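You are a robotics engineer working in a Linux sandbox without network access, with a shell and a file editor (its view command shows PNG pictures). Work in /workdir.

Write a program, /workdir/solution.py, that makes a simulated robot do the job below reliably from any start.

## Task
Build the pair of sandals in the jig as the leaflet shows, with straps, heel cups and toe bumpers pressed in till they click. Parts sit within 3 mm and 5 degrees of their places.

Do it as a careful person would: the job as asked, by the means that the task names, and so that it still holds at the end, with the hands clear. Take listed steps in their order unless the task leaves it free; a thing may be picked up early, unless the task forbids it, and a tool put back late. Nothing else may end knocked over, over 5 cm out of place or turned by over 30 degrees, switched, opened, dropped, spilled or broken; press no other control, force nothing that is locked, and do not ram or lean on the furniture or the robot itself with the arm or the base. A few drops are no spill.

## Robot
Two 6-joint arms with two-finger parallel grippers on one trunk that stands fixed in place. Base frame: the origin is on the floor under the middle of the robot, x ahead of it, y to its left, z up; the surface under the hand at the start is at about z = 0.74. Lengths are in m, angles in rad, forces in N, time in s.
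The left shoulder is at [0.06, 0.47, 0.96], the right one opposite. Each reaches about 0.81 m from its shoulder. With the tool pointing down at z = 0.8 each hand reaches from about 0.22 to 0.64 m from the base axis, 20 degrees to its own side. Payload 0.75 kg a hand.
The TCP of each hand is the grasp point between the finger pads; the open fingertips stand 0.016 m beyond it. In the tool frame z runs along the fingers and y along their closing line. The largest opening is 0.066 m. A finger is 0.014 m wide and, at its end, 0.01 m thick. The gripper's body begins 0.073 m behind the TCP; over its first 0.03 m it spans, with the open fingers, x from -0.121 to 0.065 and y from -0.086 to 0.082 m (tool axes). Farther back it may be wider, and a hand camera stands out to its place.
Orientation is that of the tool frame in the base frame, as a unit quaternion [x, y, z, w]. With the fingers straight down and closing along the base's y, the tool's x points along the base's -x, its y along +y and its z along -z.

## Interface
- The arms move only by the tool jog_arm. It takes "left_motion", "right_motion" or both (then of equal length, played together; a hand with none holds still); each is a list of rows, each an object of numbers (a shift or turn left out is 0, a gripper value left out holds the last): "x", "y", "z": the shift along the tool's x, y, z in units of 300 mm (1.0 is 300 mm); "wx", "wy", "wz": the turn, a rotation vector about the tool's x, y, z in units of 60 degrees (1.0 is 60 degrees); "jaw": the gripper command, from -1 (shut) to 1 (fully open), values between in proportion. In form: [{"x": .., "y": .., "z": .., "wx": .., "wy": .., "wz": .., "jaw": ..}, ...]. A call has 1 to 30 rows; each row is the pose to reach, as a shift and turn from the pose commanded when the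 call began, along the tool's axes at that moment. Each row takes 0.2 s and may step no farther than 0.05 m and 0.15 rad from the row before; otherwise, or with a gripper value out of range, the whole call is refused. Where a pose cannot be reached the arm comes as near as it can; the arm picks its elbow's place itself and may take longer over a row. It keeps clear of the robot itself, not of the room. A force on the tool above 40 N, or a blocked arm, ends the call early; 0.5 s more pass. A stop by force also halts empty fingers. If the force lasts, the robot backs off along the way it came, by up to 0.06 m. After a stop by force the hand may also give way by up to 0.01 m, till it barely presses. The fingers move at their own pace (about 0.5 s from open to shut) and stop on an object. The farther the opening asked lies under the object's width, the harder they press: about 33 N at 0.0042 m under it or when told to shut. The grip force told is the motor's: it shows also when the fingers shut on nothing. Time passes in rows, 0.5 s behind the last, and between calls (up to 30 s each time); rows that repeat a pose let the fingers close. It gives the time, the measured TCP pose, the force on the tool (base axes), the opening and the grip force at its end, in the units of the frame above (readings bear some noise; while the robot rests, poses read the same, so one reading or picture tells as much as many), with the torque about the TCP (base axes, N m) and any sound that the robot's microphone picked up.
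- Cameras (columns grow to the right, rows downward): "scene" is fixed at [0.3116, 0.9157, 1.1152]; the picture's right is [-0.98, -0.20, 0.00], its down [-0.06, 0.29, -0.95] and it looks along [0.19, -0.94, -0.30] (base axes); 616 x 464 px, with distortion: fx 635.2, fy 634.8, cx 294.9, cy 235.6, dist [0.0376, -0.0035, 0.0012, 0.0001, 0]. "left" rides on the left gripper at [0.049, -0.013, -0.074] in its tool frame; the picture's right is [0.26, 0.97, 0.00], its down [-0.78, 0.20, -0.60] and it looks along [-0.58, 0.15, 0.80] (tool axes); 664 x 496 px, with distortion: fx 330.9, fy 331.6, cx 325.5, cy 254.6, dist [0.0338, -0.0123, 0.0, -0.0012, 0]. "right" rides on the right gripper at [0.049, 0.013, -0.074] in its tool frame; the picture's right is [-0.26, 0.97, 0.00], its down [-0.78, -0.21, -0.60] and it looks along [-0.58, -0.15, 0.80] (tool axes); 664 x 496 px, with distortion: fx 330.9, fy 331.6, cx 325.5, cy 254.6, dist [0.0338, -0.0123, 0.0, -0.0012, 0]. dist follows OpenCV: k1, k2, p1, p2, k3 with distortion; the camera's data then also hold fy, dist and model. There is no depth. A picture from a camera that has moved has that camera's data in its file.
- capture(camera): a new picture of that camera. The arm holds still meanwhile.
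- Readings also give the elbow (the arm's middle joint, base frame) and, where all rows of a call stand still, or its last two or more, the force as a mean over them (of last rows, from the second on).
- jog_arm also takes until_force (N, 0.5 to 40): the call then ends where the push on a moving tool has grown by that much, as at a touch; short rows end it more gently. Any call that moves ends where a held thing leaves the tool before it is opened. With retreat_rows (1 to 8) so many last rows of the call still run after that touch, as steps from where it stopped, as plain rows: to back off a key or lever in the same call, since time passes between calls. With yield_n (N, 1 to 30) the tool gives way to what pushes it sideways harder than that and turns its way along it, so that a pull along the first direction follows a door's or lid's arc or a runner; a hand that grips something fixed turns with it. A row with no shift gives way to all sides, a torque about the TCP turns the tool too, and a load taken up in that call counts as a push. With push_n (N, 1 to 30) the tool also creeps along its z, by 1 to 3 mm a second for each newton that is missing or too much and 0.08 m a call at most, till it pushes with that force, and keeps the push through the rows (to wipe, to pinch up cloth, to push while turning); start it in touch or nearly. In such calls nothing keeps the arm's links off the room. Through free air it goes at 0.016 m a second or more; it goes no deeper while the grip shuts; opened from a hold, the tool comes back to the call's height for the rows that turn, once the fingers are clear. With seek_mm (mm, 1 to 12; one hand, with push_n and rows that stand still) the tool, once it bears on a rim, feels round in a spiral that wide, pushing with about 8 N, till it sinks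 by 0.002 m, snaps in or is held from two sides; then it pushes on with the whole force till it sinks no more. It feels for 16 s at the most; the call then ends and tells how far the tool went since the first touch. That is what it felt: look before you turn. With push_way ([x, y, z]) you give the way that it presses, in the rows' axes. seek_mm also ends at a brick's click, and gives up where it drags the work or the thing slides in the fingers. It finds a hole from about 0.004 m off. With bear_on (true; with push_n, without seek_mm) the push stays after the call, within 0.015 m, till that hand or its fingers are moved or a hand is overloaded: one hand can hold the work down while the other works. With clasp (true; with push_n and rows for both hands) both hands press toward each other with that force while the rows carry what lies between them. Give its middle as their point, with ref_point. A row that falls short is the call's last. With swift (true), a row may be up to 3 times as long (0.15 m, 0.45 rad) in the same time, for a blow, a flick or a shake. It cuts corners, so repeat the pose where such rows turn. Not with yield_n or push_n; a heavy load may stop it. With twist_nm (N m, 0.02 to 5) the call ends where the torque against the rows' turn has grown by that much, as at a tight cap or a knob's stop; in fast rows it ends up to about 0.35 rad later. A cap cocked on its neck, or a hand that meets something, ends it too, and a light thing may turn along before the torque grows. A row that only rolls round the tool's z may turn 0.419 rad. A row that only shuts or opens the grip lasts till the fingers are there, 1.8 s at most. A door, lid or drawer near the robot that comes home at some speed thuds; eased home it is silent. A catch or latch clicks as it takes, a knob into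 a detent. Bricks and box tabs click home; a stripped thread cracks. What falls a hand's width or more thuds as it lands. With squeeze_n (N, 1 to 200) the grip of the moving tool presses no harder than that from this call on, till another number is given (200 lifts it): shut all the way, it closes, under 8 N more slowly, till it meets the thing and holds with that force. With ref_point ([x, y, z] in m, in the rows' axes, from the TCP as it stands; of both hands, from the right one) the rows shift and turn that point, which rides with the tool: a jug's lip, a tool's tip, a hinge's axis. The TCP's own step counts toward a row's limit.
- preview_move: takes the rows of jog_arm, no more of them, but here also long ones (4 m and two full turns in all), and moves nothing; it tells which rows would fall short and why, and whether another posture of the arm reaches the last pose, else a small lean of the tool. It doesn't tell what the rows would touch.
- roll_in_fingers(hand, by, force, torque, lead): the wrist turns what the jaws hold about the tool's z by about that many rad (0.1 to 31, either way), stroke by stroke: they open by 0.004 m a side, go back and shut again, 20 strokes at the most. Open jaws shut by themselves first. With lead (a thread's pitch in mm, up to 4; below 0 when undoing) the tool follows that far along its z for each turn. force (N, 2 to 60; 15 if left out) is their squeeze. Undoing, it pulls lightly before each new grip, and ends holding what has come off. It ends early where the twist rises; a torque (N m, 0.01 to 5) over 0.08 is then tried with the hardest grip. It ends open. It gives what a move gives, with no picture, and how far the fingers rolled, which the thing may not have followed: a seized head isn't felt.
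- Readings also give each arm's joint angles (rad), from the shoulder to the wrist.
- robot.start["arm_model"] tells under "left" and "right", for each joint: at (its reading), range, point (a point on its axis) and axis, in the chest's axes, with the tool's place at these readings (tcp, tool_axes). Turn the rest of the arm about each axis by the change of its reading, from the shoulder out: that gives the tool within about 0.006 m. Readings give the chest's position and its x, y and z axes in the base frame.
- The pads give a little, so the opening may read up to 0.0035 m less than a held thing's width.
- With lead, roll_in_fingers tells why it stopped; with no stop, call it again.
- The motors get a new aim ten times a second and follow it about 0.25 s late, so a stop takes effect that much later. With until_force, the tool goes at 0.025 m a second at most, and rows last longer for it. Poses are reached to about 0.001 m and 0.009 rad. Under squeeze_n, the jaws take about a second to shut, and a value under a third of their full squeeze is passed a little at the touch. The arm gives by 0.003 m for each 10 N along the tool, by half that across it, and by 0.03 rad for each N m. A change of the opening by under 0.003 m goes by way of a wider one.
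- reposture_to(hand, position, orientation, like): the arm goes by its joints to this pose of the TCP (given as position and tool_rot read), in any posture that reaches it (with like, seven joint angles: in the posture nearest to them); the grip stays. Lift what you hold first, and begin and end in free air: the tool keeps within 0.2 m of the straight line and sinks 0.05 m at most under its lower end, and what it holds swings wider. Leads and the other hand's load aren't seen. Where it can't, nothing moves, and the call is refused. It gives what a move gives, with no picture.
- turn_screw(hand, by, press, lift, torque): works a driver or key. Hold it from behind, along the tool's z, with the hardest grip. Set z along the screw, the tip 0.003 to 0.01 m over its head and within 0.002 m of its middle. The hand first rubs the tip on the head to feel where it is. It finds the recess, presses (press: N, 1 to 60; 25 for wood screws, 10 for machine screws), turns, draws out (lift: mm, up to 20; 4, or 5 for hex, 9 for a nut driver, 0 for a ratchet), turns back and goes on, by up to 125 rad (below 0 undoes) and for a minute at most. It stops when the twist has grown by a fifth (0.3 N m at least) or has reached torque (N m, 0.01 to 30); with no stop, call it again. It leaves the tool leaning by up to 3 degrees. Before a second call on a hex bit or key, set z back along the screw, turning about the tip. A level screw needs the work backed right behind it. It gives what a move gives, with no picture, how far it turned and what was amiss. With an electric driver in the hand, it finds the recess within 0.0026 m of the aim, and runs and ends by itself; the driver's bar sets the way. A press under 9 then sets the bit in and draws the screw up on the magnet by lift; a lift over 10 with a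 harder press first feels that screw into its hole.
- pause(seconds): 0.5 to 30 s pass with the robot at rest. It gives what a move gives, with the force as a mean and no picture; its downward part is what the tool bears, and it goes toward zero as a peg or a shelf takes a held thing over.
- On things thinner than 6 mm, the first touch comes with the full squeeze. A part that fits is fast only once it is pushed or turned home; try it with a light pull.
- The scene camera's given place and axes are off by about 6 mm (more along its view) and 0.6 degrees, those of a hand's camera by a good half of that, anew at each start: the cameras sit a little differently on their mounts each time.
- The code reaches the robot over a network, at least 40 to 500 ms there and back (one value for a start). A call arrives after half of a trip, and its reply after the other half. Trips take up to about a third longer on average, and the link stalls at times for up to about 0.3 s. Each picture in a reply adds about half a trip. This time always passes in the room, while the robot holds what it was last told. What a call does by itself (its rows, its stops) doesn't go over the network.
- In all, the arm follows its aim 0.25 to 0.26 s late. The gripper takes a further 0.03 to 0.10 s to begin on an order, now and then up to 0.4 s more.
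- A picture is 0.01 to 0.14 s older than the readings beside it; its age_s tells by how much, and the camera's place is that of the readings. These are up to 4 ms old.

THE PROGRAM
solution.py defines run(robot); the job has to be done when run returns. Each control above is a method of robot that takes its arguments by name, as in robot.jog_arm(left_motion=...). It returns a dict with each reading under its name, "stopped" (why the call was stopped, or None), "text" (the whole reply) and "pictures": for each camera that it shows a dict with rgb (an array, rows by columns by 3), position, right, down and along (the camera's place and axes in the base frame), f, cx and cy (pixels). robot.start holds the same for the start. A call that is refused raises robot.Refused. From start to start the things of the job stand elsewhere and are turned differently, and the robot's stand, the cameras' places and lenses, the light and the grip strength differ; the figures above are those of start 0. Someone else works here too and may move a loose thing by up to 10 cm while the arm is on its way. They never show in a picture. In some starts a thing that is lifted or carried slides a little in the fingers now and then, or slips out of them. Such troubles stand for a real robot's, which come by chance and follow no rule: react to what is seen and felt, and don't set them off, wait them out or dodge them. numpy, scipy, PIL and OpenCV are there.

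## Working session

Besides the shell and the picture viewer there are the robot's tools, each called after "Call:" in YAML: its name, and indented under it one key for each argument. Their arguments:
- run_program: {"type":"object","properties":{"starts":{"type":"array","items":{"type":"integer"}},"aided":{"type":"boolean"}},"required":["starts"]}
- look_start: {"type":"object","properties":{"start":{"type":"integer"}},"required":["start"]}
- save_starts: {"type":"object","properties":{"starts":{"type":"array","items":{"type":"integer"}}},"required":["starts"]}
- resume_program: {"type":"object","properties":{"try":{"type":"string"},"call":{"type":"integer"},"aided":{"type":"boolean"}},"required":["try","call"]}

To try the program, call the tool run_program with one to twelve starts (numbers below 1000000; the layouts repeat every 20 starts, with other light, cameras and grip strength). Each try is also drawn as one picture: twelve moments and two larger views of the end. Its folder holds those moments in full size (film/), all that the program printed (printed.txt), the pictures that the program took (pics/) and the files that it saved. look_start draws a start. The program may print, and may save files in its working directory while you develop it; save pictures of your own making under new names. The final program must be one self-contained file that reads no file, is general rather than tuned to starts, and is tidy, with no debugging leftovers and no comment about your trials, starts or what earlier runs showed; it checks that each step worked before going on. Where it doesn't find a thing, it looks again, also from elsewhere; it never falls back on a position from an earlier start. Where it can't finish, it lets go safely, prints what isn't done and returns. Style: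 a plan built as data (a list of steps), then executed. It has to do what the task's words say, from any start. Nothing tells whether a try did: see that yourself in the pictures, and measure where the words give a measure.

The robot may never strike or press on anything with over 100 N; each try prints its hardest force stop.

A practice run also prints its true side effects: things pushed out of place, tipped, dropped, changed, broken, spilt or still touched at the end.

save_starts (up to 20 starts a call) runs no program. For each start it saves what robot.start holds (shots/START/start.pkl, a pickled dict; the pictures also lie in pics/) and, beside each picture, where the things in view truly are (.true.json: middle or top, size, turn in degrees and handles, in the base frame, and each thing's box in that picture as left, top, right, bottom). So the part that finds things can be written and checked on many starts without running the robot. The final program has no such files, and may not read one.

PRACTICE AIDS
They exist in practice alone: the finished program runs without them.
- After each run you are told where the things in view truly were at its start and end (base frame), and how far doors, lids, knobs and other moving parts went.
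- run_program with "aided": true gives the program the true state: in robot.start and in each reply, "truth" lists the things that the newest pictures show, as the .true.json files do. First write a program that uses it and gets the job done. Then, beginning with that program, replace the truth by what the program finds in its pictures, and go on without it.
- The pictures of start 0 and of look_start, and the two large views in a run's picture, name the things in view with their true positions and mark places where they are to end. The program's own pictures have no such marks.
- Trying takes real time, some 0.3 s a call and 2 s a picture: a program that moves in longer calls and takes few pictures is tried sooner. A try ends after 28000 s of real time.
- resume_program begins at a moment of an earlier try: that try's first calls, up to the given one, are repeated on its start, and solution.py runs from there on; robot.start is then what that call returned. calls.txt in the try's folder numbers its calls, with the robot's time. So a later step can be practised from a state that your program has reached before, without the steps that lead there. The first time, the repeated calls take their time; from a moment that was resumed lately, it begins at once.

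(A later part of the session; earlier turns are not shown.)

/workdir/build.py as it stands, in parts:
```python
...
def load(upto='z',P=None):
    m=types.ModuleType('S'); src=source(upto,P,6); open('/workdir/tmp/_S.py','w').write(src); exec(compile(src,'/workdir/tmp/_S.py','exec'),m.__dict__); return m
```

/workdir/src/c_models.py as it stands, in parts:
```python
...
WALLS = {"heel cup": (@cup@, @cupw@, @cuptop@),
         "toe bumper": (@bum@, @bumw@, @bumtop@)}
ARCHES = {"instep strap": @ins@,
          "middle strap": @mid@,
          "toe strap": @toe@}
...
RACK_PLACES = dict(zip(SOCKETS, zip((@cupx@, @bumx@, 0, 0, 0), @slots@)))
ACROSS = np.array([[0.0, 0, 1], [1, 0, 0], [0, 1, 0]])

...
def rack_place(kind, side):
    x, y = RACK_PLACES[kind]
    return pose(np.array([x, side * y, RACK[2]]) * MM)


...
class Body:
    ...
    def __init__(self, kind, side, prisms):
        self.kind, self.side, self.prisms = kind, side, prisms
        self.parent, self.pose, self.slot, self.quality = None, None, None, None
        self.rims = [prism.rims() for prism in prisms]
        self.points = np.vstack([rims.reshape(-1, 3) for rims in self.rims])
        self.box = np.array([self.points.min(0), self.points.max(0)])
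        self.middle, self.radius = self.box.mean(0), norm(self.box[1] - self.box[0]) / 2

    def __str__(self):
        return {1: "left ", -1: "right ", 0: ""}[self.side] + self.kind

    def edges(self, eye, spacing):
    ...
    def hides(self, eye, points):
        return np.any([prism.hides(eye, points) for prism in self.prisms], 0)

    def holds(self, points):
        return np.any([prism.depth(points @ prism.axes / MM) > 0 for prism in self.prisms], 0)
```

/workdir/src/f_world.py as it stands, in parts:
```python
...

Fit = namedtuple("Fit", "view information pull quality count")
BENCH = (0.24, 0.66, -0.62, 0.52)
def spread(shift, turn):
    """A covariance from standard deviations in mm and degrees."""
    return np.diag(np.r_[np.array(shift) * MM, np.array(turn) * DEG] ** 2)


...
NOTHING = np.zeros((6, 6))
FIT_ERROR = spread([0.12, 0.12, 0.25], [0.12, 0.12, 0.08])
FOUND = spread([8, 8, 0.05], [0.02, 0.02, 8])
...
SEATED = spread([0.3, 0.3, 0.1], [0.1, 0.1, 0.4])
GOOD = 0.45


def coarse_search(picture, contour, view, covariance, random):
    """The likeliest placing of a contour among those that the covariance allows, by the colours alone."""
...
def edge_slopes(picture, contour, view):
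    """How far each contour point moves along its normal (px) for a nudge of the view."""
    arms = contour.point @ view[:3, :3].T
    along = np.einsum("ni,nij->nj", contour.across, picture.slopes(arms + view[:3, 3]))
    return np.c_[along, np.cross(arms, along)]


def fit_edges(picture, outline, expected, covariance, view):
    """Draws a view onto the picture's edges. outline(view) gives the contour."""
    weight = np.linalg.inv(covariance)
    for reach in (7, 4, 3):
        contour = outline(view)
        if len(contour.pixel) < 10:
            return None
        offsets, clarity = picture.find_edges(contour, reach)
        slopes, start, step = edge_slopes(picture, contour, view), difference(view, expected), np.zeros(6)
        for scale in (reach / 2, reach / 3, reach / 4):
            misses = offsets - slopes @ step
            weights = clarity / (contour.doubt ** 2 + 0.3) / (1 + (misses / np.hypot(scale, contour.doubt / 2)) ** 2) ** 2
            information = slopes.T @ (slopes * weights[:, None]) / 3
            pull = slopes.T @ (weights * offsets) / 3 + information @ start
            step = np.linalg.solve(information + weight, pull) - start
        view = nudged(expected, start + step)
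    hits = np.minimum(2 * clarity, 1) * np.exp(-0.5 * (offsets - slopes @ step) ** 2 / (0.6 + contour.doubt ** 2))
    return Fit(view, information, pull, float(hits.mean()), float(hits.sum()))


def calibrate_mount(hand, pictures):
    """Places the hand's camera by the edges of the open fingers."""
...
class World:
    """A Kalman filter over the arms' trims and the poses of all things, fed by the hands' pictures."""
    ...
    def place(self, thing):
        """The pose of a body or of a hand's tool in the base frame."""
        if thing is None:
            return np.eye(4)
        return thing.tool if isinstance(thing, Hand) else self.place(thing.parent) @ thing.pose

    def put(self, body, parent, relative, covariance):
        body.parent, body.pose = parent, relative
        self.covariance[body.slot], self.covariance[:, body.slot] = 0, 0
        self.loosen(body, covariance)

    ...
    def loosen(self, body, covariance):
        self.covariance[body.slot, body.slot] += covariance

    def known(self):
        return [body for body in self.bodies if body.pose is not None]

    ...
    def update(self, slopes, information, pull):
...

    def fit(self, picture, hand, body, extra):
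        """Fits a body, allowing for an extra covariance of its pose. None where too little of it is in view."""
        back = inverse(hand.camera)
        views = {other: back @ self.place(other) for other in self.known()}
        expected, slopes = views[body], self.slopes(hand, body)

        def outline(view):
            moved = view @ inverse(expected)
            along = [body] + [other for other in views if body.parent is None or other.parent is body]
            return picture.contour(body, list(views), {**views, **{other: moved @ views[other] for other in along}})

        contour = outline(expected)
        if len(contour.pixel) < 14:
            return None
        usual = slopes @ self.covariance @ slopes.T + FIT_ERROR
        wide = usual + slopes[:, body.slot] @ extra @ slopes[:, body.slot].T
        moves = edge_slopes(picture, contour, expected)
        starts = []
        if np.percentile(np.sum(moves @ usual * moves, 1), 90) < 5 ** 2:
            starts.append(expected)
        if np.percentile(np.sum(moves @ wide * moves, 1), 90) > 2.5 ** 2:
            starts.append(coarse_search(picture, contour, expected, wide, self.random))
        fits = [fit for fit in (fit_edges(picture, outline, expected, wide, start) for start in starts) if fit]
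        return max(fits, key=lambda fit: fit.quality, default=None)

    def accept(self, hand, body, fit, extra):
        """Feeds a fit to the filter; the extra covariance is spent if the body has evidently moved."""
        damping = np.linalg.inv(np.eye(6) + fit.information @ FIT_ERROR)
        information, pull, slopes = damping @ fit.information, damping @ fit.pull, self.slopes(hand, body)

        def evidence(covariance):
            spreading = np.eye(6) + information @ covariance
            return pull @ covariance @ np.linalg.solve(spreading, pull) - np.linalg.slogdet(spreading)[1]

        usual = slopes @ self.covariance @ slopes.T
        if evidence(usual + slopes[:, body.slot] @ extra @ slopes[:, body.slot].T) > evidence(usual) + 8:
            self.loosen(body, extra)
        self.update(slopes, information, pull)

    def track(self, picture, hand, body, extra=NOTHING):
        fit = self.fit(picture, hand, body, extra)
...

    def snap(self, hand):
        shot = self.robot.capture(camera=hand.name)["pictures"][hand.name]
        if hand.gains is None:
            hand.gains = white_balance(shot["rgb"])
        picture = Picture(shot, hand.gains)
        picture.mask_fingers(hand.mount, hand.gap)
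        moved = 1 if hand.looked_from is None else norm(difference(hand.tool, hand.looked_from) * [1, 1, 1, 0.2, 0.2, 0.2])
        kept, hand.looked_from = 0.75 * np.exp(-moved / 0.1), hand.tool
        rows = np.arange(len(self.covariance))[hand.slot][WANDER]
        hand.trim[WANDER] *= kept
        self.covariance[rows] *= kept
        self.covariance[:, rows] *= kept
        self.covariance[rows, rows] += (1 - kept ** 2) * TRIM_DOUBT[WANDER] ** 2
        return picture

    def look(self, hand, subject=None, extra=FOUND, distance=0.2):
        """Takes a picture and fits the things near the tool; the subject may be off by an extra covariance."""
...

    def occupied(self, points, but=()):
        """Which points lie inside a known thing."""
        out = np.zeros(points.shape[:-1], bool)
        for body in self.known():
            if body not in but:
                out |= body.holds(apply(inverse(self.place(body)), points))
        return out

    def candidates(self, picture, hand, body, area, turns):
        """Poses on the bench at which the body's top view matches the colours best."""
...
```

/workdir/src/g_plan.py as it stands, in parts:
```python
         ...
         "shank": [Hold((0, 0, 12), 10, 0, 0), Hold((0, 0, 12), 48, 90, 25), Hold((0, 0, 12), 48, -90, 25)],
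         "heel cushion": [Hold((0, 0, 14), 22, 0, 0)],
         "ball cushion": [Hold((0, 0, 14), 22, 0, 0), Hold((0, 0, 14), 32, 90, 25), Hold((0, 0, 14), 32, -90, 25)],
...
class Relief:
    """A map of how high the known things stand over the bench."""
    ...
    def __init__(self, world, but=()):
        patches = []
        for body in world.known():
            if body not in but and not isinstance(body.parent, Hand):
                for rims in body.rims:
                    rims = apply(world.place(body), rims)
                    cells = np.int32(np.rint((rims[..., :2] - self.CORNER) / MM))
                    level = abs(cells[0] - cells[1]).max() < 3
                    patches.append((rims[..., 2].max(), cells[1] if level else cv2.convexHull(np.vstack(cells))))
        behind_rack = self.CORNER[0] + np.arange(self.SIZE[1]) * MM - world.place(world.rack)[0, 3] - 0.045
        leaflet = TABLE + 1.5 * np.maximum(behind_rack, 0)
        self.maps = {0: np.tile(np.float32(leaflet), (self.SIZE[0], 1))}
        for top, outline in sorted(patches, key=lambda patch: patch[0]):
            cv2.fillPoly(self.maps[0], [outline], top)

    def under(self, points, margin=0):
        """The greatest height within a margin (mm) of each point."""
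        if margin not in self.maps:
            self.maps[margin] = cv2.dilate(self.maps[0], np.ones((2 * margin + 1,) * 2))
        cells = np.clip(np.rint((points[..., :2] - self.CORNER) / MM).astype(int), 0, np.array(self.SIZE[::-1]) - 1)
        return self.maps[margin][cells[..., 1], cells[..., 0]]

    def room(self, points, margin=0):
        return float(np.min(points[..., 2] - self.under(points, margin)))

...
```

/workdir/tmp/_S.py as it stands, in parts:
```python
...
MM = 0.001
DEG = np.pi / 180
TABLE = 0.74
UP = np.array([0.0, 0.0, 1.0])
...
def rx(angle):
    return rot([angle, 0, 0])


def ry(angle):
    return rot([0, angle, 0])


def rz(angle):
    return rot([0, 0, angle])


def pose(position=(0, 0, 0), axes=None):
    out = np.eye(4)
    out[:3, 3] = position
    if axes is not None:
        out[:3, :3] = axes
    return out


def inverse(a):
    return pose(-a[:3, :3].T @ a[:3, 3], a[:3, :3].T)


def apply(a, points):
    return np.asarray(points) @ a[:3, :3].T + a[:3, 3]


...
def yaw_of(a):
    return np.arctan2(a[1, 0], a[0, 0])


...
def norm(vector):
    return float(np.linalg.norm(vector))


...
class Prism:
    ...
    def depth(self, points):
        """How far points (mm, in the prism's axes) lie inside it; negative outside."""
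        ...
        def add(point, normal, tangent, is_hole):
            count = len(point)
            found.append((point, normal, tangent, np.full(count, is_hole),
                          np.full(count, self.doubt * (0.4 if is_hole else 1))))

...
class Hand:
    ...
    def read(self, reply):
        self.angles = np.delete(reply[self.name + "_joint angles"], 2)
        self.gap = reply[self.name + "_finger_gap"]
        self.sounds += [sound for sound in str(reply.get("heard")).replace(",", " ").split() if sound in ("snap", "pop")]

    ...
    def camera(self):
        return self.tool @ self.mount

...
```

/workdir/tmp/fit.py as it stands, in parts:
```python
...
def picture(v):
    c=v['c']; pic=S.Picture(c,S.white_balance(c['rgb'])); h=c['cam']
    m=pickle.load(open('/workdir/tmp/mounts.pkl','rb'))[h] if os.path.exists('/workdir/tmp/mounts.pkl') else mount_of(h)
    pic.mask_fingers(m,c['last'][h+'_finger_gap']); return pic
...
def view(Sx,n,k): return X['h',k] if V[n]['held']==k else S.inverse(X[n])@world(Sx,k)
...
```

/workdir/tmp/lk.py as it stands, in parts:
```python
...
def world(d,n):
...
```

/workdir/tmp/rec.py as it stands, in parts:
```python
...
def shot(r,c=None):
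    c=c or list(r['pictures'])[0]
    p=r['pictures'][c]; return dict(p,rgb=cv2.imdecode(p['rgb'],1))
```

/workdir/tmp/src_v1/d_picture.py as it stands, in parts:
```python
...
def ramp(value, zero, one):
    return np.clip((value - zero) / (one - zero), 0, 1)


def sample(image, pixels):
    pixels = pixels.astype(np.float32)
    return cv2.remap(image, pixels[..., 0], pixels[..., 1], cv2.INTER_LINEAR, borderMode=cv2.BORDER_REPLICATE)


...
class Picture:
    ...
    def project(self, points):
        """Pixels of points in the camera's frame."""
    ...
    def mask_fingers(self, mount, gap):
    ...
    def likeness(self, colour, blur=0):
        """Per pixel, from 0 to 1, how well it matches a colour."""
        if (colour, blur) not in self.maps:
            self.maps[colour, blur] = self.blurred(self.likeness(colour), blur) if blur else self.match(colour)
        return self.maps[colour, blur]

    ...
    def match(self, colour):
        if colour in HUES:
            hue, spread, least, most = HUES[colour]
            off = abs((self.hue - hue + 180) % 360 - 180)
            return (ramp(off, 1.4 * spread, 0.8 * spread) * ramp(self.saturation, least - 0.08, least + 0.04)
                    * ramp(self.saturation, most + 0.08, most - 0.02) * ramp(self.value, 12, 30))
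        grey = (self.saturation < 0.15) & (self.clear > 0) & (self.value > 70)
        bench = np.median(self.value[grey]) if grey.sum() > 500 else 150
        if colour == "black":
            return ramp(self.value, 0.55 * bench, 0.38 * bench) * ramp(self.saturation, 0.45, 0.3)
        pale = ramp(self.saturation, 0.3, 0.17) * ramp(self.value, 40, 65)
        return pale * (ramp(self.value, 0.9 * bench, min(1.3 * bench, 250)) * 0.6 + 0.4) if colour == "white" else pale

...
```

View /workdir/tmp/m1.png

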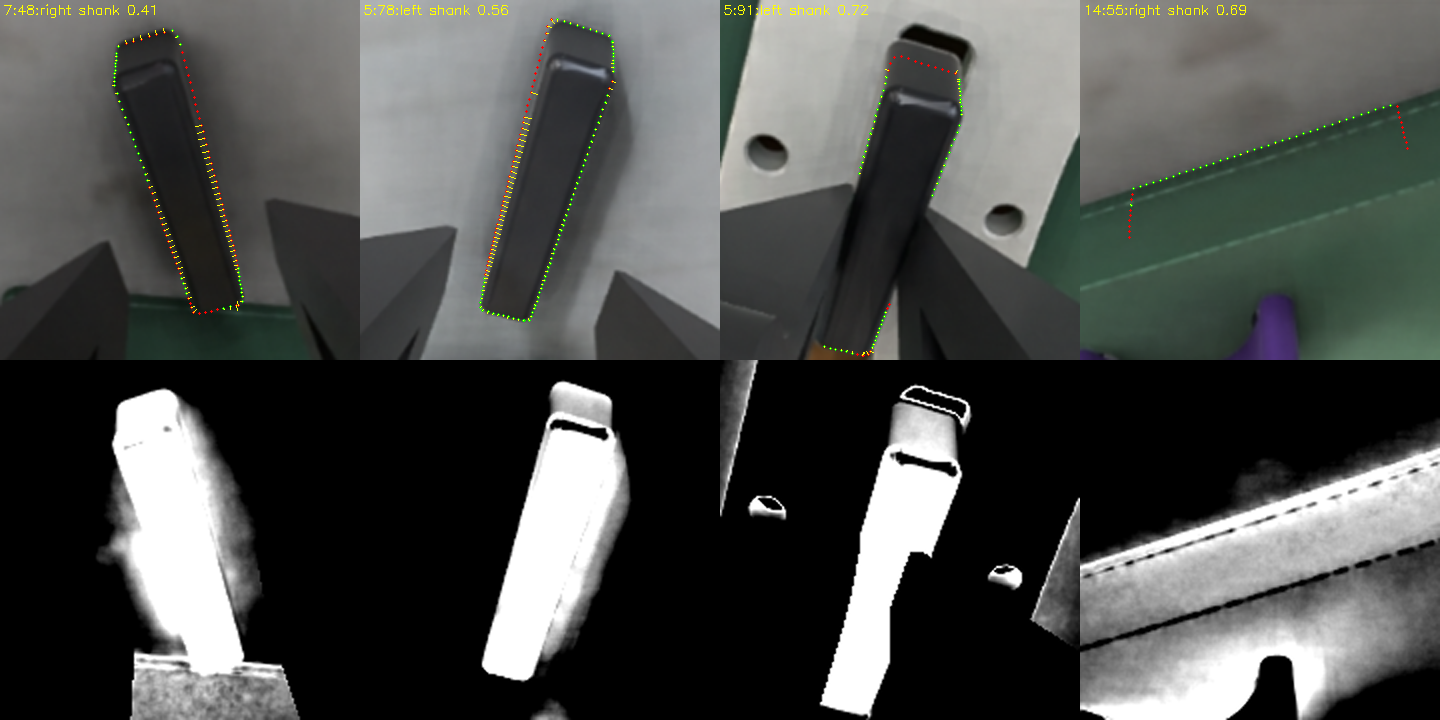

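```bash
cd /workdir && export OMP_NUM_THREADS=1 && cp -r src /tmp/src_bak_2 && python - <<'EOF'
p='src/d_picture.py'; s=open(p).read()
s=s.replace("""            return ramp(self.value, 0.55 * bench, 0.38 * bench) * ramp(self.saturation, 0.45, 0.3)
""","""            tint = self.saturation - 3 / (self.value + 1)
            return ramp(self.value, 0.6 * bench, 0.4 * bench) * ramp(tint, 0.22, 0.14)
""")
open(p,'w').write(s)

p='src/c_models.py'; s=open(p).read()
s=s.replace("""        self.middle, self.radius = self.box.mean(0), norm(self.box[1] - self.box[0]) / 2
""","""        self.middle, self.radius = self.box.mean(0), norm(self.box[1] - self.box[0]) / 2
        self.cell = np.clip(self.radius / 30, 2 * MM, 4 * MM)
        lattice = np.stack(np.meshgrid(*(np.arange(*ends, 0.6 * self.cell) for ends in self.box.T)), -1).reshape(-1, 3)
        self.solid = lattice[self.holds(lattice)]
""")
s=s.replace("""        return np.any([prism.depth(points @ prism.axes / MM) > 0 for prism in self.prisms], 0)
""","""        return np.any([prism.depth(points @ prism.axes / MM) > 0 for prism in self.prisms], 0)

    def resting(self, spot, axes):
        \"\"\"The pose in which the body, turned to these axes, rests with its middle over a spot.\"\"\"
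        return pose(spot - np.r_[(axes @ self.middle)[:2], (self.points @ axes[2]).min()], axes)
""")
s=s.replace("""ACROSS = np.array""","""UPRIGHT = np.eye(3)
TOPPLED = {"heel cushion": [ry(90 * DEG)], "ball cushion": [rx(90 * DEG)], "shank": [rx(90 * DEG)],
           **dict.fromkeys(WALLS, [ry(90 * DEG), ry(-90 * DEG), rx(180 * DEG)]), **dict.fromkeys(ARCHES, [ry(90 * DEG)])}
ACROSS = np.array""")
open(p,'w').write(s)

p='src/f_world.py'; s=open(p).read()
s=s.replace('''Fit = namedtuple("Fit", "view information pull quality count")''','''Fit = namedtuple("Fit", "view information pull quality count extra")''')
s=s.replace("return Fit(view, information, pull, float(hits.mean()), float(hits.sum()))","return Fit(view, information, pull, float(hits.mean()), float(hits.sum()), NOTHING)")
s=s.replace("""GOOD = 0.45
""","""CROOKED = spread([4, 4, 5], [9, 9, 6])
GOOD = 0.45
""")
a=s.index("    def fit(self, picture"); b=s.index("    def snap(self")
s=s[:a]+'''    def fit(self, picture, hand, body, extra):
        """Fits a body, if it is in view. An extra covariance of its pose is drawn on only for a clearly better fit."""
        back = inverse(hand.camera)
        views = {other: back @ self.place(other) for other in self.known()}
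        expected, slopes = views[body], self.slopes(hand, body)

        def outline(view):
            moved = view @ inverse(expected)
            along = [body] + [other for other in views if body.parent is None or other.parent is body]
            return picture.contour(body, list(views), {**views, **{other: moved @ views[other] for other in along}})

        contour = outline(expected)
        if len(contour.pixel) < 14:
            return None
        moves, fits = edge_slopes(picture, contour, expected), []
        for added in [NOTHING] + [extra] * bool(extra.any()):
            covariance = slopes @ self.covariance @ slopes.T + slopes[:, body.slot] @ added @ slopes[:, body.slot].T + FIT_ERROR
            scatter = np.sqrt(np.percentile(np.sum(moves @ covariance * moves, 1), 90))
            starts = [fit.view for fit in fits[-1:]] or [expected] * int(scatter < 5)
            if scatter > 2.5:
                starts.append(coarse_search(picture, contour, expected, covariance, self.random))
            for start in starts:
                fit = fit_edges(picture, outline, expected, covariance, start)
                if fit:
                    fits.append(fit._replace(extra=added))
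        return max(fits, key=lambda fit: fit.quality - 0.1 * fit.extra.any(), default=None)

    def accept(self, hand, body, fit):
        damping = np.linalg.inv(np.eye(6) + fit.information @ FIT_ERROR)
        self.loosen(body, fit.extra)
        self.update(self.slopes(hand, body), damping @ fit.information, damping @ fit.pull)

    def track(self, picture, hand, body, extra=NOTHING):
        """Feeds the filter with a body's place in a picture. Tells whether it was seen."""
        fit = self.fit(picture, hand, body, extra)
        body.quality = fit.quality if fit else None
        if fit and fit.quality > GOOD - 0.1 * (body.kind == "shank") and fit.count > 12:
            self.accept(hand, body, fit)
            picture.seen.add(body)
        return body in picture.seen

'''+s[b:]
a=s.index("    def occupied(self")
s=s[:a]+'''    def candidates(self, picture, hand, body, area, face, ground):
        """Poses in an area at which the body, resting on a face, matches the colours best."""
        cell, eye = body.cell, hand.camera[:3, 3]
        solid = body.solid @ face.T
        height = 0.6 * np.ptp(solid[:, 2])
        solid = solid - [*(face @ body.middle)[:2], solid[:, 2].min() + height]
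        xs, ys = np.meshgrid(np.arange(*area[:2], cell), np.arange(*area[2:], cell))
        points = np.dstack([xs, ys, ground(np.dstack([xs, ys])) + height])
        seen = apply(inverse(hand.camera), points)
        like = sample(picture.likeness(body.prisms[0].colour) * picture.clear, picture.project(seen)) * (seen[..., 2] > 0.03)
        twin = self.parts.get((body.kind, -body.side))
        if twin is not None and twin.pose is not None:
            back = inverse(self.place(twin))
            like[twin.hides(apply(back, eye), apply(back, 2 * points.reshape(-1, 3) - eye)).reshape(xs.shape)] = 0
        sight = points.reshape(-1, 3)[np.argmax(cv2.GaussianBlur(like, (0, 0), body.radius / cell / 2))] - eye
        half, found = int(1.5 * body.radius / cell) + 5, []
        for turn in np.arange(-40, 41, 10) if body is self.jig else np.arange(0, 360, 12):
            spots = solid @ rz(turn * DEG).T
            cells = np.rint((spots - spots[:, 2:] * sight / sight[2])[:, :2] / cell).astype(int) + half
            inside = np.zeros((2 * half + 1,) * 2, np.float32)
            inside[tuple(np.clip(cells, 0, 2 * half).T[::-1])] = 1
            ring = cv2.dilate(inside, np.ones((7, 7))) - inside
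            scores = cv2.filter2D(like, -1, inside / inside.sum() - 0.8 * ring / ring.sum(), borderType=cv2.BORDER_CONSTANT)
            for _ in range(2):
                at = np.unravel_index(np.argmax(scores), scores.shape)
                found.append((scores[at], *(points[at] - UP * height), turn * DEG))
                scores[np.hypot(xs - xs[at], ys - ys[at]) < 0.03] = 0
        chosen = []
        for score, *spot, turn in sorted(found, reverse=True):
            new = all(norm(spot - other) > 0.015 or np.cos(turn - angle) < 0.8 for other, angle in chosen)
            if new and score > max(0.15, 0.7 * max(found)[0]):
                chosen.append((np.array(spot), turn))
        return [body.resting(spot, rz(turn) @ face) for spot, turn in chosen[:5]]

    def search(self, picture, hand, body, area, hints=()):
        """Seeks a thing in an area (x from, x to, y from, y to). With hints at its pose, it may have fallen anyhow."""
        self.put(body, None, None, NOTHING)
        ground, doubt = Relief(self).ground, FOUND * (25 if body is self.jig else 1)
        twin, trials = self.parts.get((body.kind, -body.side)), []
        faces = [UPRIGHT] + TOPPLED.get(body.kind, []) * bool(hints)
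        guesses = [guess for face in faces for guess in self.candidates(picture, hand, body, area, face, ground)]
        for guess in [*guesses, *hints]:
            self.put(body, None, guess, doubt)
            fit = self.fit(picture, hand, body, CROOKED * bool(hints))
            if fit and fit.quality > GOOD and fit.count > (100 if body.radius > 0.05 else 14):
                middle = apply(hand.camera @ fit.view, body.middle)
                if twin is None or twin.pose is None or norm(apply(self.place(twin), twin.middle) - middle) > 0.012:
                    trials.append((fit.count * (fit.quality - 0.1 * fit.extra.any()) ** 2, fit, guess))
        if not trials:
            self.put(body, None, None, NOTHING)
            return False
        _, fit, guess = max(trials, key=lambda trial: trial[0])
        self.put(body, None, guess, doubt)
        self.accept(hand, body, fit)
        body.quality = fit.quality
        picture.seen.add(body)
        return True


'''
open(p,'w').write(s)

p='src/g_plan.py'; s=open(p).read()
a=s.index("        behind_rack ="); b=s.index("        for top, outline")
s=s[:a]+'''        leaflet = np.zeros(self.SIZE[1])
        if world.rack.pose is not None:
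            leaflet = 1.5 * np.maximum(self.CORNER[0] + np.arange(self.SIZE[1]) * MM - world.rack.pose[0, 3] - 0.045, 0)
        self.maps = {0: np.tile(np.float32(TABLE + leaflet), (self.SIZE[0], 1))}
'''+s[b:]
a=s.index("    def under(self"); b=s.index("    def room(")
s=s[:a]+'''    def read(self, heights, points):
        cells = np.clip(np.rint((points[..., :2] - self.CORNER) / MM).astype(int), 0, np.array(self.SIZE[::-1]) - 1)
        return heights[cells[..., 1], cells[..., 0]]

    def under(self, points, margin=0):
        """The greatest height within a margin (mm) of each point; with a margin below 0, the least."""
        if margin not in self.maps:
            self.maps[margin] = (cv2.dilate if margin > 0 else cv2.erode)(self.maps[0], np.ones((2 * abs(margin) + 1,) * 2))
        return self.read(self.maps[margin], points)

    def ground(self, points):
        """The heights of the broad surfaces, on which a thing may lie."""
        return self.read(cv2.morphologyEx(self.maps[0], cv2.MORPH_OPEN, np.ones((25, 25))), points)

'''+s[b:]
open(p,'w').write(s)
EOF
cd tmp && cat > s1.py <<'EOF'
# offline survey on recorded pictures: first two pictures of each hand
import sys,time; sys.path[:0]=['/workdir','/workdir/tmp']
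import build,rec,numpy as np,cv2
cv2.setNumThreads(1); S=build.load(); np.set_printoptions(suppress=True,precision=1,linewidth=200)
for d in sys.argv[1:]:
    R=rec.load(d); t0=time.process_time()
    class Rb:
        start=R[0][2]
        def capture(s,camera): return dict(pictures={camera:rec.shot(s.reply,camera)})
    rb=Rb(); w=S.World(rb); out=[]; T=R[0][2]['truth']
    for hand in w.hands.values():
        calls=[i for i,(n,kw,r) in enumerate(R[:14]) if n=='capture' and kw['camera']==hand.name][:2]
        loose=[p for (k,s),p in w.parts.items() if s==hand.side and k not in S.SOCKETS]
        for j,i in enumerate(calls):
            k=i
            while R[k][0]=='capture': k-=1
            hand.read(R[k][2]); rb.reply=R[i][2]
            if j==0:
                p=w.snap(hand); assert S.calibrate_mount(hand,[p]); p.mask_fingers(hand.mount,hand.gap)
                if w.jig.pose is None:
                    assert w.search(p,hand,w.jig,S.BENCH)
                    w.put(w.rack,None,w.jig.pose@S.pose([0.18,0,0]),S.spread([15,15,.05],[.02,.02,2]))
                    for (kind,side),part in w.parts.items():
                        if kind in S.SOCKETS: w.put(part,w.rack,S.rack_place(kind,side),S.SEATED)
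                else: w.track(p,hand,w.jig)
                for b in [w.rack]+[q for q in w.known() if q.parent is w.rack and q.side==hand.side]: w.track(p,hand,b)
                continue
            p=w.look(hand,distance=0.6)
            area=(0.26,0.62)+((0.06,S.BENCH[3]) if hand.side>0 else (S.BENCH[2],-0.16))
            for part in loose:
                if part.pose is None: w.search(p,hand,part,area)
        tj=[t for t in T if t['name']==hand.name+' outsole'][0]
        for part in loose:
            if part.pose is None: out.append(f'{part.kind[:4]}:MISSING'); continue
            c=S.apply(part.pose,part.middle); t=min([t for t in T if t['name'].endswith(part.kind)],key=lambda t:np.linalg.norm(c-t['centre']))
            e=(c-t['centre'])[:2]*1e3
            if part.kind=='outsole': e0=e
            dy=(S.yaw_of(part.pose)/S.DEG-t['yaw']+90)%180-90 if part.kind in S.INSERTS else (S.yaw_of(part.pose)/S.DEG-t['yaw']+180)%360-180
            bad=np.linalg.norm(e-e0)>14 or abs(dy)>10 and part.kind!='heel cushion'
            out.append(f'{part.kind[:4]}:{part.quality or 0:.2f}'+(f' BAD{e-e0}{dy:.0f}' if bad else ''))
    print(d,'jig %.2f'%(w.jig.quality or 0),*out,'%.0fs'%(time.process_time()-t0),flush=True)
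EOF
export MALLOC_TRIM_THRESHOLD_=2000000000 MALLOC_MMAP_THRESHOLD_=2000000000
(python s1.py 011_start{0,1,2,3} 018_start{4,5,6,7} & python s1.py 018_start{8,9,10,11,12,13,14,15}; wait)
```

```text
Traceback (most recent call last):
  File "/workdir/tmp/s1.py", line 39, in <module>
    bad=np.linalg.norm(e-e0)>14 or abs(dy)>10 and part.kind!='heel cushion'
                         ^^
NameError: name 'e0' is not defined. Did you mean: 't0'?
Traceback (most recent call last):
  File "/workdir/tmp/s1.py", line 39, in <module>
    bad=np.linalg.norm(e-e0)>14 or abs(dy)>10 and part.kind!='heel cushion'
                         ^^
NameError: name 'e0' is not defined. Did you mean: 't0'?
```

```bash
cd /workdir; ls; ls src tmp; wc src/*; cat src/a_head.py src/b_shapes.py src/c_models.py
```

```text
build.py
dev.py
explore_lib.py
kin.py
mk.py
mkexp.py
params.json
params.py
pics
runs
shots
solution.py
src
start0
tmp
src:
a_head.py
b_shapes.py
c_models.py
d_picture.py
e_arm.py
f_world.py
g_plan.py
h_job.py

tmp:
_S.py
a1.py
a2.py
an1.py
an2.py
an3.py
an4.py
an5.py
an6.py
ba1.pkl
ba1.py
cal1.py
cal2.py
cmd.pkl
cmd.py
events.py
exp1.py
exp2.py
exp3.py
exp4.py
exp5.py
exp6.py
fing.py
fit.pkl
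fit.py
geo.py
h1.py
l1.py
lagdata.py
ld.py
lk.py
m1.png
m2.png
montage.py
mounts.pkl
off.py
pics.py
rec.py
replay.py
replay2.py
s1.py
slips.py
src_v1
t1.py
t2.py
t3.py
t4.py
t5.py
t6.py
t7.py
   87   234  1803 src/a_head.py
  137   889  7318 src/b_shapes.py
  137   819  6388 src/c_models.py
  181  1206  9645 src/d_picture.py
  237  1425 12195 src/e_arm.py
  300  1858 15822 src/f_world.py
  112   780  5959 src/g_plan.py
  297  1440 14388 src/h_job.py
 1488  8651 73518 total
"""Builds the pair of sandals in the jig, in the order of the leaflet."""
import itertools
from collections import namedtuple

import cv2
import numpy as np
from scipy.interpolate import CubicSpline
from scipy.spatial.transform import Rotation

MM = 0.001
DEG = np.pi / 180
TABLE = 0.74
UP = np.array([0.0, 0.0, 1.0])
HANDS = ("left", "right")


# ---------------------------------------------------------------- poses (4 x 4 matrices)

def rot(vector):
    return cv2.Rodrigues(np.array(vector, float))[0]


def rotvec(matrix):
    return Rotation.from_matrix(matrix).as_rotvec()


def rx(angle):
    return rot([angle, 0, 0])


def ry(angle):
    return rot([0, angle, 0])


def rz(angle):
    return rot([0, 0, angle])


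def pose(position=(0, 0, 0), axes=None):
    out = np.eye(4)
    out[:3, 3] = position
    if axes is not None:
        out[:3, :3] = axes
    return out


def inverse(a):
    return pose(-a[:3, :3].T @ a[:3, 3], a[:3, :3].T)


def apply(a, points):
    return np.asarray(points) @ a[:3, :3].T + a[:3, 3]


def nudged(a, delta):
    """The pose shifted by delta[:3] and turned about its origin by delta[3:], in the outer axes."""
    return pose(a[:3, 3] + delta[:3], rot(delta[3:]) @ a[:3, :3])


def shifted(a, shift):
    return pose(a[:3, 3] + shift, a[:3, :3])


def difference(a, b):
    """The nudge that takes pose b to pose a."""
    return np.r_[a[:3, 3] - b[:3, 3], rotvec(a[:3, :3] @ b[:3, :3].T)]


def turned(axes):
    """Takes a nudge into other axes."""
    out = np.zeros((6, 6))
    out[:3, :3] = out[3:, 3:] = axes
    return out


def yaw_of(a):
    return np.arctan2(a[1, 0], a[0, 0])


def unit(vectors):
    return vectors / np.maximum(np.linalg.norm(vectors, axis=-1, keepdims=True), 1e-12)


def norm(vector):
    return float(np.linalg.norm(vector))


# ---------------------------------------------------------------- shapes (outlines in mm)

def resampled(points, step=0.25):
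    """A closed outline with evenly spaced points, counter-clockwise."""
    points = np.asarray(points, float)
    ring = np.vstack([points, points[:1]])
    if np.sum(ring[:-1, 0] * ring[1:, 1] - ring[1:, 0] * ring[:-1, 1]) < 0:
        ring = ring[::-1]
    along = np.r_[0, np.cumsum(np.linalg.norm(np.diff(ring, axis=0), axis=1))]
    at = np.linspace(0, along[-1], int(along[-1] / step), endpoint=False)
    return np.c_[np.interp(at, along, ring[:, 0]), np.interp(at, along, ring[:, 1])]


def curve(points, closed=False, count=300):
    points = np.asarray(points, float)
    if closed:
        points = np.vstack([points, points[:1]])
    along = np.r_[0, np.cumsum(np.linalg.norm(np.diff(points, axis=0), axis=1))]
    spline = CubicSpline(along, points, bc_type="periodic" if closed else "not-a-knot")
    return spline(np.linspace(0, along[-1], count, endpoint=not closed))


def oblong(x, y, length, width, radius):
    corners = []
    for quarter, (sx, sy) in enumerate(((1, 1), (-1, 1), (-1, -1), (1, -1))):
        angle = (quarter + np.linspace(0, 1, 13)) * np.pi / 2
        corners.append(np.c_[x + sx * (length / 2 - radius) + radius * np.cos(angle),
                             y + sy * (width / 2 - radius) + radius * np.sin(angle)])
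    return np.vstack(corners)


def disc(x, y, diameter):
    return oblong(x, y, diameter, diameter, diameter / 2)


def band(line, width, rounded=False):
    """The outline of a strip along a line, with square or round ends."""
    tangent = unit(np.gradient(line, axis=0))
    side = tangent[:, ::-1] * [-1, 1]
    angle = np.linspace(0, np.pi, 13)[1:-1, None]
    outline = []
    for sign, end in ((1, -1), (-1, 0)):
        outline.append((line + sign * side * width / 2)[::sign])
        if rounded:
            outline.append(line[end] + sign * width / 2 * (np.cos(angle) * side[end] + np.sin(angle) * tangent[end]))
    return np.vstack(outline)


def both_halves(half, axis):
    """A line from its first half, which ends on the mirror line."""
    half = np.asarray(half, float)
    return np.vstack([half, half[-2::-1] * np.where(np.arange(2) == axis, -1, 1)])


Edges = namedtuple("Edges", "point normal tangent colour rim doubt")


class Prism:
    """An outline with holes, extruded from low to high along the z of its axes, with bevelled rims."""
    CELL = 0.4

    def __init__(self, outline, low, high, colour, bevel=(0, 0), holes=(), hole_bevel=0.0, axes=np.eye(3),
                 doubt=0.3, hidden=()):
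        self.low, self.high, self.colour, self.axes = low, high, colour, axes
        self.bevel, self.hole_bevel, self.doubt, self.hidden = bevel, hole_bevel, doubt, hidden
        self.loops = [resampled(outline)] + [resampled(hole)[::-1] for hole in holes]
        self.normals = [unit(np.roll(loop, -2, 0) - np.roll(loop, 2, 0))[:, ::-1] * [1, -1] for loop in self.loops]
        self.box = np.array([[*self.loops[0].min(0), low], [*self.loops[0].max(0), high]])
        self.corner = self.box[0, :2] - 2
        filled = np.zeros(((self.box[1, :2] + 2 - self.corner) / self.CELL).astype(int)[::-1], np.uint8)
        cv2.fillPoly(filled, [np.int32((loop - self.corner) / self.CELL * 16) for loop in self.loops], 1, shift=4)
        self.depth_map = (cv2.distanceTransform(filled, cv2.DIST_L2, 5) - 1) * self.CELL

    def rims(self):
        """Points round the lower and the upper rim (metres, in the body's frame)."""
        loop = self.loops[0][::6]
        return np.array([np.c_[loop, np.full(len(loop), level)] for level in (self.low, self.high)]) @ self.axes.T * MM

    def depth(self, points):
        """How far points (mm, in the prism's axes) lie inside it; negative outside."""
        cell = np.rint((points[..., :2] - self.corner) / self.CELL).astype(int)
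        rows, columns = self.depth_map.shape
        side = self.depth_map[np.clip(cell[..., 1], 0, rows - 1), np.clip(cell[..., 0], 0, columns - 1)]
        under, over = self.high - points[..., 2], points[..., 2] - self.low
        return np.minimum.reduce([side, under, over, (side + under - self.bevel[1]) * 0.7,
                                  (side + over - self.bevel[0]) * 0.7])

    def hides(self, eye, points):
        """Which points the prism hides from the eye (metres, in the body's frame)."""
        eye, points = eye @ self.axes / MM, points @ self.axes / MM
        way = np.where(abs(eye - points) < 1e-9, 1e-9, eye - points)
        cuts = (self.box[:, None] - points) / way
        first, last = np.maximum(cuts.min(0).max(1), 0), np.minimum(cuts.max(0).min(1), 1)
        hit = np.flatnonzero(first < last)
        out = np.zeros(len(points), bool)
        if len(hit):
            at = first[hit, None] + (last - first)[hit, None] * np.linspace(0.01, 0.99, 28)
            out[hit] = self.depth(points[hit, None] + at[..., None] * way[hit, None]).max(1) > 0.45
        return out

    def edges(self, eye, spacing):
        """Points along the contours that the eye sees, about spacing (mm) apart."""
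        eye = eye @ self.axes / MM
        found = []

        def add(point, normal, tangent, is_hole):
            count = len(point)
            found.append((point, normal, tangent, np.full(count, is_hole),
                          np.full(count, self.doubt * (0.4 if is_hole else 1))))

        add(*np.zeros((3, 0, 3)), False)
        for number, (loop, normals) in enumerate(zip(self.loops, self.normals)):
            is_hole = number > 0
            stride = max(1, min(int(spacing / 0.25), len(loop) // 12))
            flat, wall = (np.c_[v[::stride], np.zeros(len(v[::stride]))] for v in (loop, normals))
            for name, level, sign, bevel in (("low", self.low, -1, self.bevel[0]), ("high", self.high, 1, self.bevel[1])):
                if name in self.hidden and not is_hole or is_hole and (eye[2] - level) * sign < 0:
                    continue
                bevel = self.hole_bevel if is_hole else bevel
                sight, cap = flat + UP * level - eye, UP * sign
                a, b = np.sum(wall * sight, 1)[:, None], (sight @ cap)[:, None]
                keep = (a * b < 0)[:, 0] | is_hole
                normal = wall if is_hole else unit(abs(b) * wall + abs(a) * cap)
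                point = flat + UP * level - bevel * np.where((abs(a) > abs(b)) | is_hole, wall, cap)
                add(point[keep], normal[keep], np.cross(UP, wall)[keep], is_hole)
            if not is_hole:
                facing = np.sum(normals * (loop - eye[:2]), 1) > 0
                levels = np.arange(self.low + self.bevel[0] + spacing / 2, self.high - self.bevel[1] - 0.5, spacing)
                for at in np.flatnonzero(facing != np.roll(facing, 1)):
                    normal = unit(np.r_[(loop[at] - eye[:2])[::-1] * [1, -1], 0])
                    ones = np.ones((len(levels), 1))
                    add(np.c_[ones * loop[at], levels], ones * normal * np.sign(normal[:2] @ normals[at]), ones * UP, False)
        point, normal, tangent, rim, doubt = (np.concatenate(column) for column in zip(*found))
        return Edges(point @ self.axes.T * MM, normal @ self.axes.T, tangent @ self.axes.T,
                     np.full(len(point), self.colour, object), rim, doubt * MM)


# ---------------------------------------------------------------- the things of the job (mm; left sandal, toe to +x)

SOLE = curve(@sole@, closed=True)
POCKETS = {"heel cushion": @heel@, "shank": @shank@, "ball cushion": @ball@}
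INSERTS = {"heel cushion": (22, 22, 11), "shank": (48, 10, @shankr@), "ball cushion": (32, 22, @ballr@)}
SOCKETS = {"heel cup": @cuph@,
           "toe bumper": @bumh@,
           "instep strap": @insh@,
           "middle strap": @midh@,
           "toe strap": @toeh@}
WALLS = {"heel cup": (@cup@, @cupw@, @cuptop@),
         "toe bumper": (@bum@, @bumw@, @bumtop@)}
ARCHES = {"instep strap": @ins@,
          "middle strap": @mid@,
          "toe strap": @toe@}
COLOURS = {"outsole": "white", "footbed": "cork", "shank": "black", "heel cushion": "blue", "ball cushion": "pink",
           "heel cup": "teal", "toe bumper": "purple", "instep strap": "red", "middle strap": "orange",
           "toe strap": "yellow"}
SOLE_HEIGHT, TREAD, PEG = 12.0, @tread@, @peg@
PLATE, NEST = @plate@, @nest@
RACK = @rack@
RACK_PLACES = dict(zip(SOCKETS, zip((@cupx@, @bumx@, 0, 0, 0), @slots@)))
UPRIGHT = np.eye(3)
TOPPLED = {"heel cushion": [ry(90 * DEG)], "ball cushion": [rx(90 * DEG)], "shank": [rx(90 * DEG)],
           **dict.fromkeys(WALLS, [ry(90 * DEG), ry(-90 * DEG), rx(180 * DEG)]), **dict.fromkeys(ARCHES, [ry(90 * DEG)])}
ACROSS = np.array([[0.0, 0, 1], [1, 0, 0], [0, 1, 0]])


def pegs_of(kind):
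    return np.array(SOCKETS[kind]) - np.mean(SOCKETS[kind], 0)


def pocket(kind):
    length, width, radius = INSERTS[kind]
    return oblong(*POCKETS[kind], length + @clear@, width + @clear@, radius + @clear@ / 2)


def sole_prisms(kind, side):
    flip = [1, side]
    pockets = [name for name in POCKETS if kind == "outsole" or name != "shank"]
    holes = [disc(x, y, @hole@) for places in SOCKETS.values() for x, y in places] + [pocket(name) for name in pockets]
    holes = [hole * flip for hole in holes]
    if kind == "footbed":
        return [Prism(SOLE * flip, 0, SOLE_HEIGHT, "cork", (@bedbev@, @bedbev@), holes, hidden=["low"])]
    return [Prism(SOLE * flip, TREAD, SOLE_HEIGHT, "white", (0, @solebev@), holes, hidden=["low"]),
            Prism(SOLE * flip, 0, TREAD, "brown", hidden=["low", "high"], doubt=2)]


def part_prisms(kind, side):
    """A part's shape. Its origin is under its middle; that of a pegged part is where the pegs begin."""
    colour = COLOURS[kind]
    if kind in ("outsole", "footbed"):
        return sole_prisms(kind, side)
    if kind in INSERTS:
        height, bevel = (14, @shankbev@) if kind == "shank" else (20, @cushbev@)
        return [Prism(oblong(0, 0, *INSERTS[kind]), 0, height, colour, (bevel, bevel), doubt=0.2)]
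    if kind in WALLS:
        half, width, height = WALLS[kind]
        body = Prism(band(curve(both_halves(half, 1)), width, True), 0, height, colour, (0, @cupbev@), doubt=0.2)
    else:
        arch = curve(both_halves(ARCHES[kind], 0))
        outline = band(arch, np.interp(arch[:, 1:], (0, arch[:, 1].max()), @strapw@))
        body = Prism(outline, -8, 8, colour, (@strapbev@, @strapbev@), axes=ACROSS, doubt=0.25)
    return [body] + [Prism(disc(x, y, @pegd@), -PEG, 0, "peg", (@pegbev@, 0), doubt=0.15, hidden=["high"])
                     for x, y in pegs_of(kind)]


def jig_prisms():
    length, width, height = PLATE
    prisms = [Prism(oblong(0, 0, length, width, @plater@), 0, height, "green", (0, 0.5), doubt=0.5)]
    loop = resampled(SOLE)
    outward = unit(np.roll(loop, -8, 0) - np.roll(loop, 8, 0))[:, ::-1] * [1, -1]
    line = loop + outward * (@ribgap@ + @ribw@ / 2)
    heel_end, toe_end = @ribends@
    for chosen in (loop[:, 0] < heel_end, loop[:, 0] > toe_end):
        start = np.argmax(chosen & ~np.roll(chosen, 1))
        rib = band(np.roll(line, -start, 0)[:chosen.sum():4], @ribw@) + NEST
        prisms += [Prism(rib * [1, side], height, height + @ribh@, "grey", (0, @ribbev@)) for side in (1, -1)]
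    return prisms


def rack_prisms():
    length, width, height = RACK
    holes = [disc(x + dx, side * y + dy, @hole@) for kind, (x, y) in RACK_PLACES.items()
             for side in (1, -1) for dx, dy in pegs_of(kind)]
    return [Prism(oblong(0, 0, width, length, @rackr@), 0, height, "green", (0, @rackbev@), holes, doubt=0.5)]


def rack_place(kind, side):
    x, y = RACK_PLACES[kind]
    return pose(np.array([x, side * y, RACK[2]]) * MM)


def seat(kind, side):
    """Where a part belongs: an outsole in the jig, the others in the frame of the sole that takes them."""
    if kind == "outsole":
        place = (*NEST, PLATE[2])
    elif kind == "footbed":
        place = (0, 0, SOLE_HEIGHT)
    elif kind in POCKETS:
        place = (*POCKETS[kind], TREAD)
    else:
        place = (*np.mean(SOCKETS[kind], 0), SOLE_HEIGHT)
    return pose(np.array(place) * [MM, side * MM, MM])


class Body:
    """A rigid thing. Its pose is given in its parent: the base frame (None), another body or a hand's tool."""

    def __init__(self, kind, side, prisms):
        self.kind, self.side, self.prisms = kind, side, prisms
        self.parent, self.pose, self.slot, self.quality = None, None, None, None
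        self.rims = [prism.rims() for prism in prisms]
        self.points = np.vstack([rims.reshape(-1, 3) for rims in self.rims])
        self.box = np.array([self.points.min(0), self.points.max(0)])
        self.middle, self.radius = self.box.mean(0), norm(self.box[1] - self.box[0]) / 2
        self.cell = np.clip(self.radius / 30, 2 * MM, 4 * MM)
        lattice = np.stack(np.meshgrid(*(np.arange(*ends, 0.6 * self.cell) for ends in self.box.T)), -1).reshape(-1, 3)
        self.solid = lattice[self.holds(lattice)]

    def __str__(self):
        return {1: "left ", -1: "right ", 0: ""}[self.side] + self.kind

    def edges(self, eye, spacing):
        return Edges(*(np.concatenate(column) for column in zip(*(p.edges(eye, spacing) for p in self.prisms))))

    def hides(self, eye, points):
        return np.any([prism.hides(eye, points) for prism in self.prisms], 0)

    def holds(self, points):
        return np.any([prism.depth(points @ prism.axes / MM) > 0 for prism in self.prisms], 0)

    def resting(self, spot, axes):
        """The pose in which the body, turned to these axes, rests with its middle over a spot."""
        return pose(spot - np.r_[(axes @ self.middle)[:2], (self.points @ axes[2]).min()], axes)
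```

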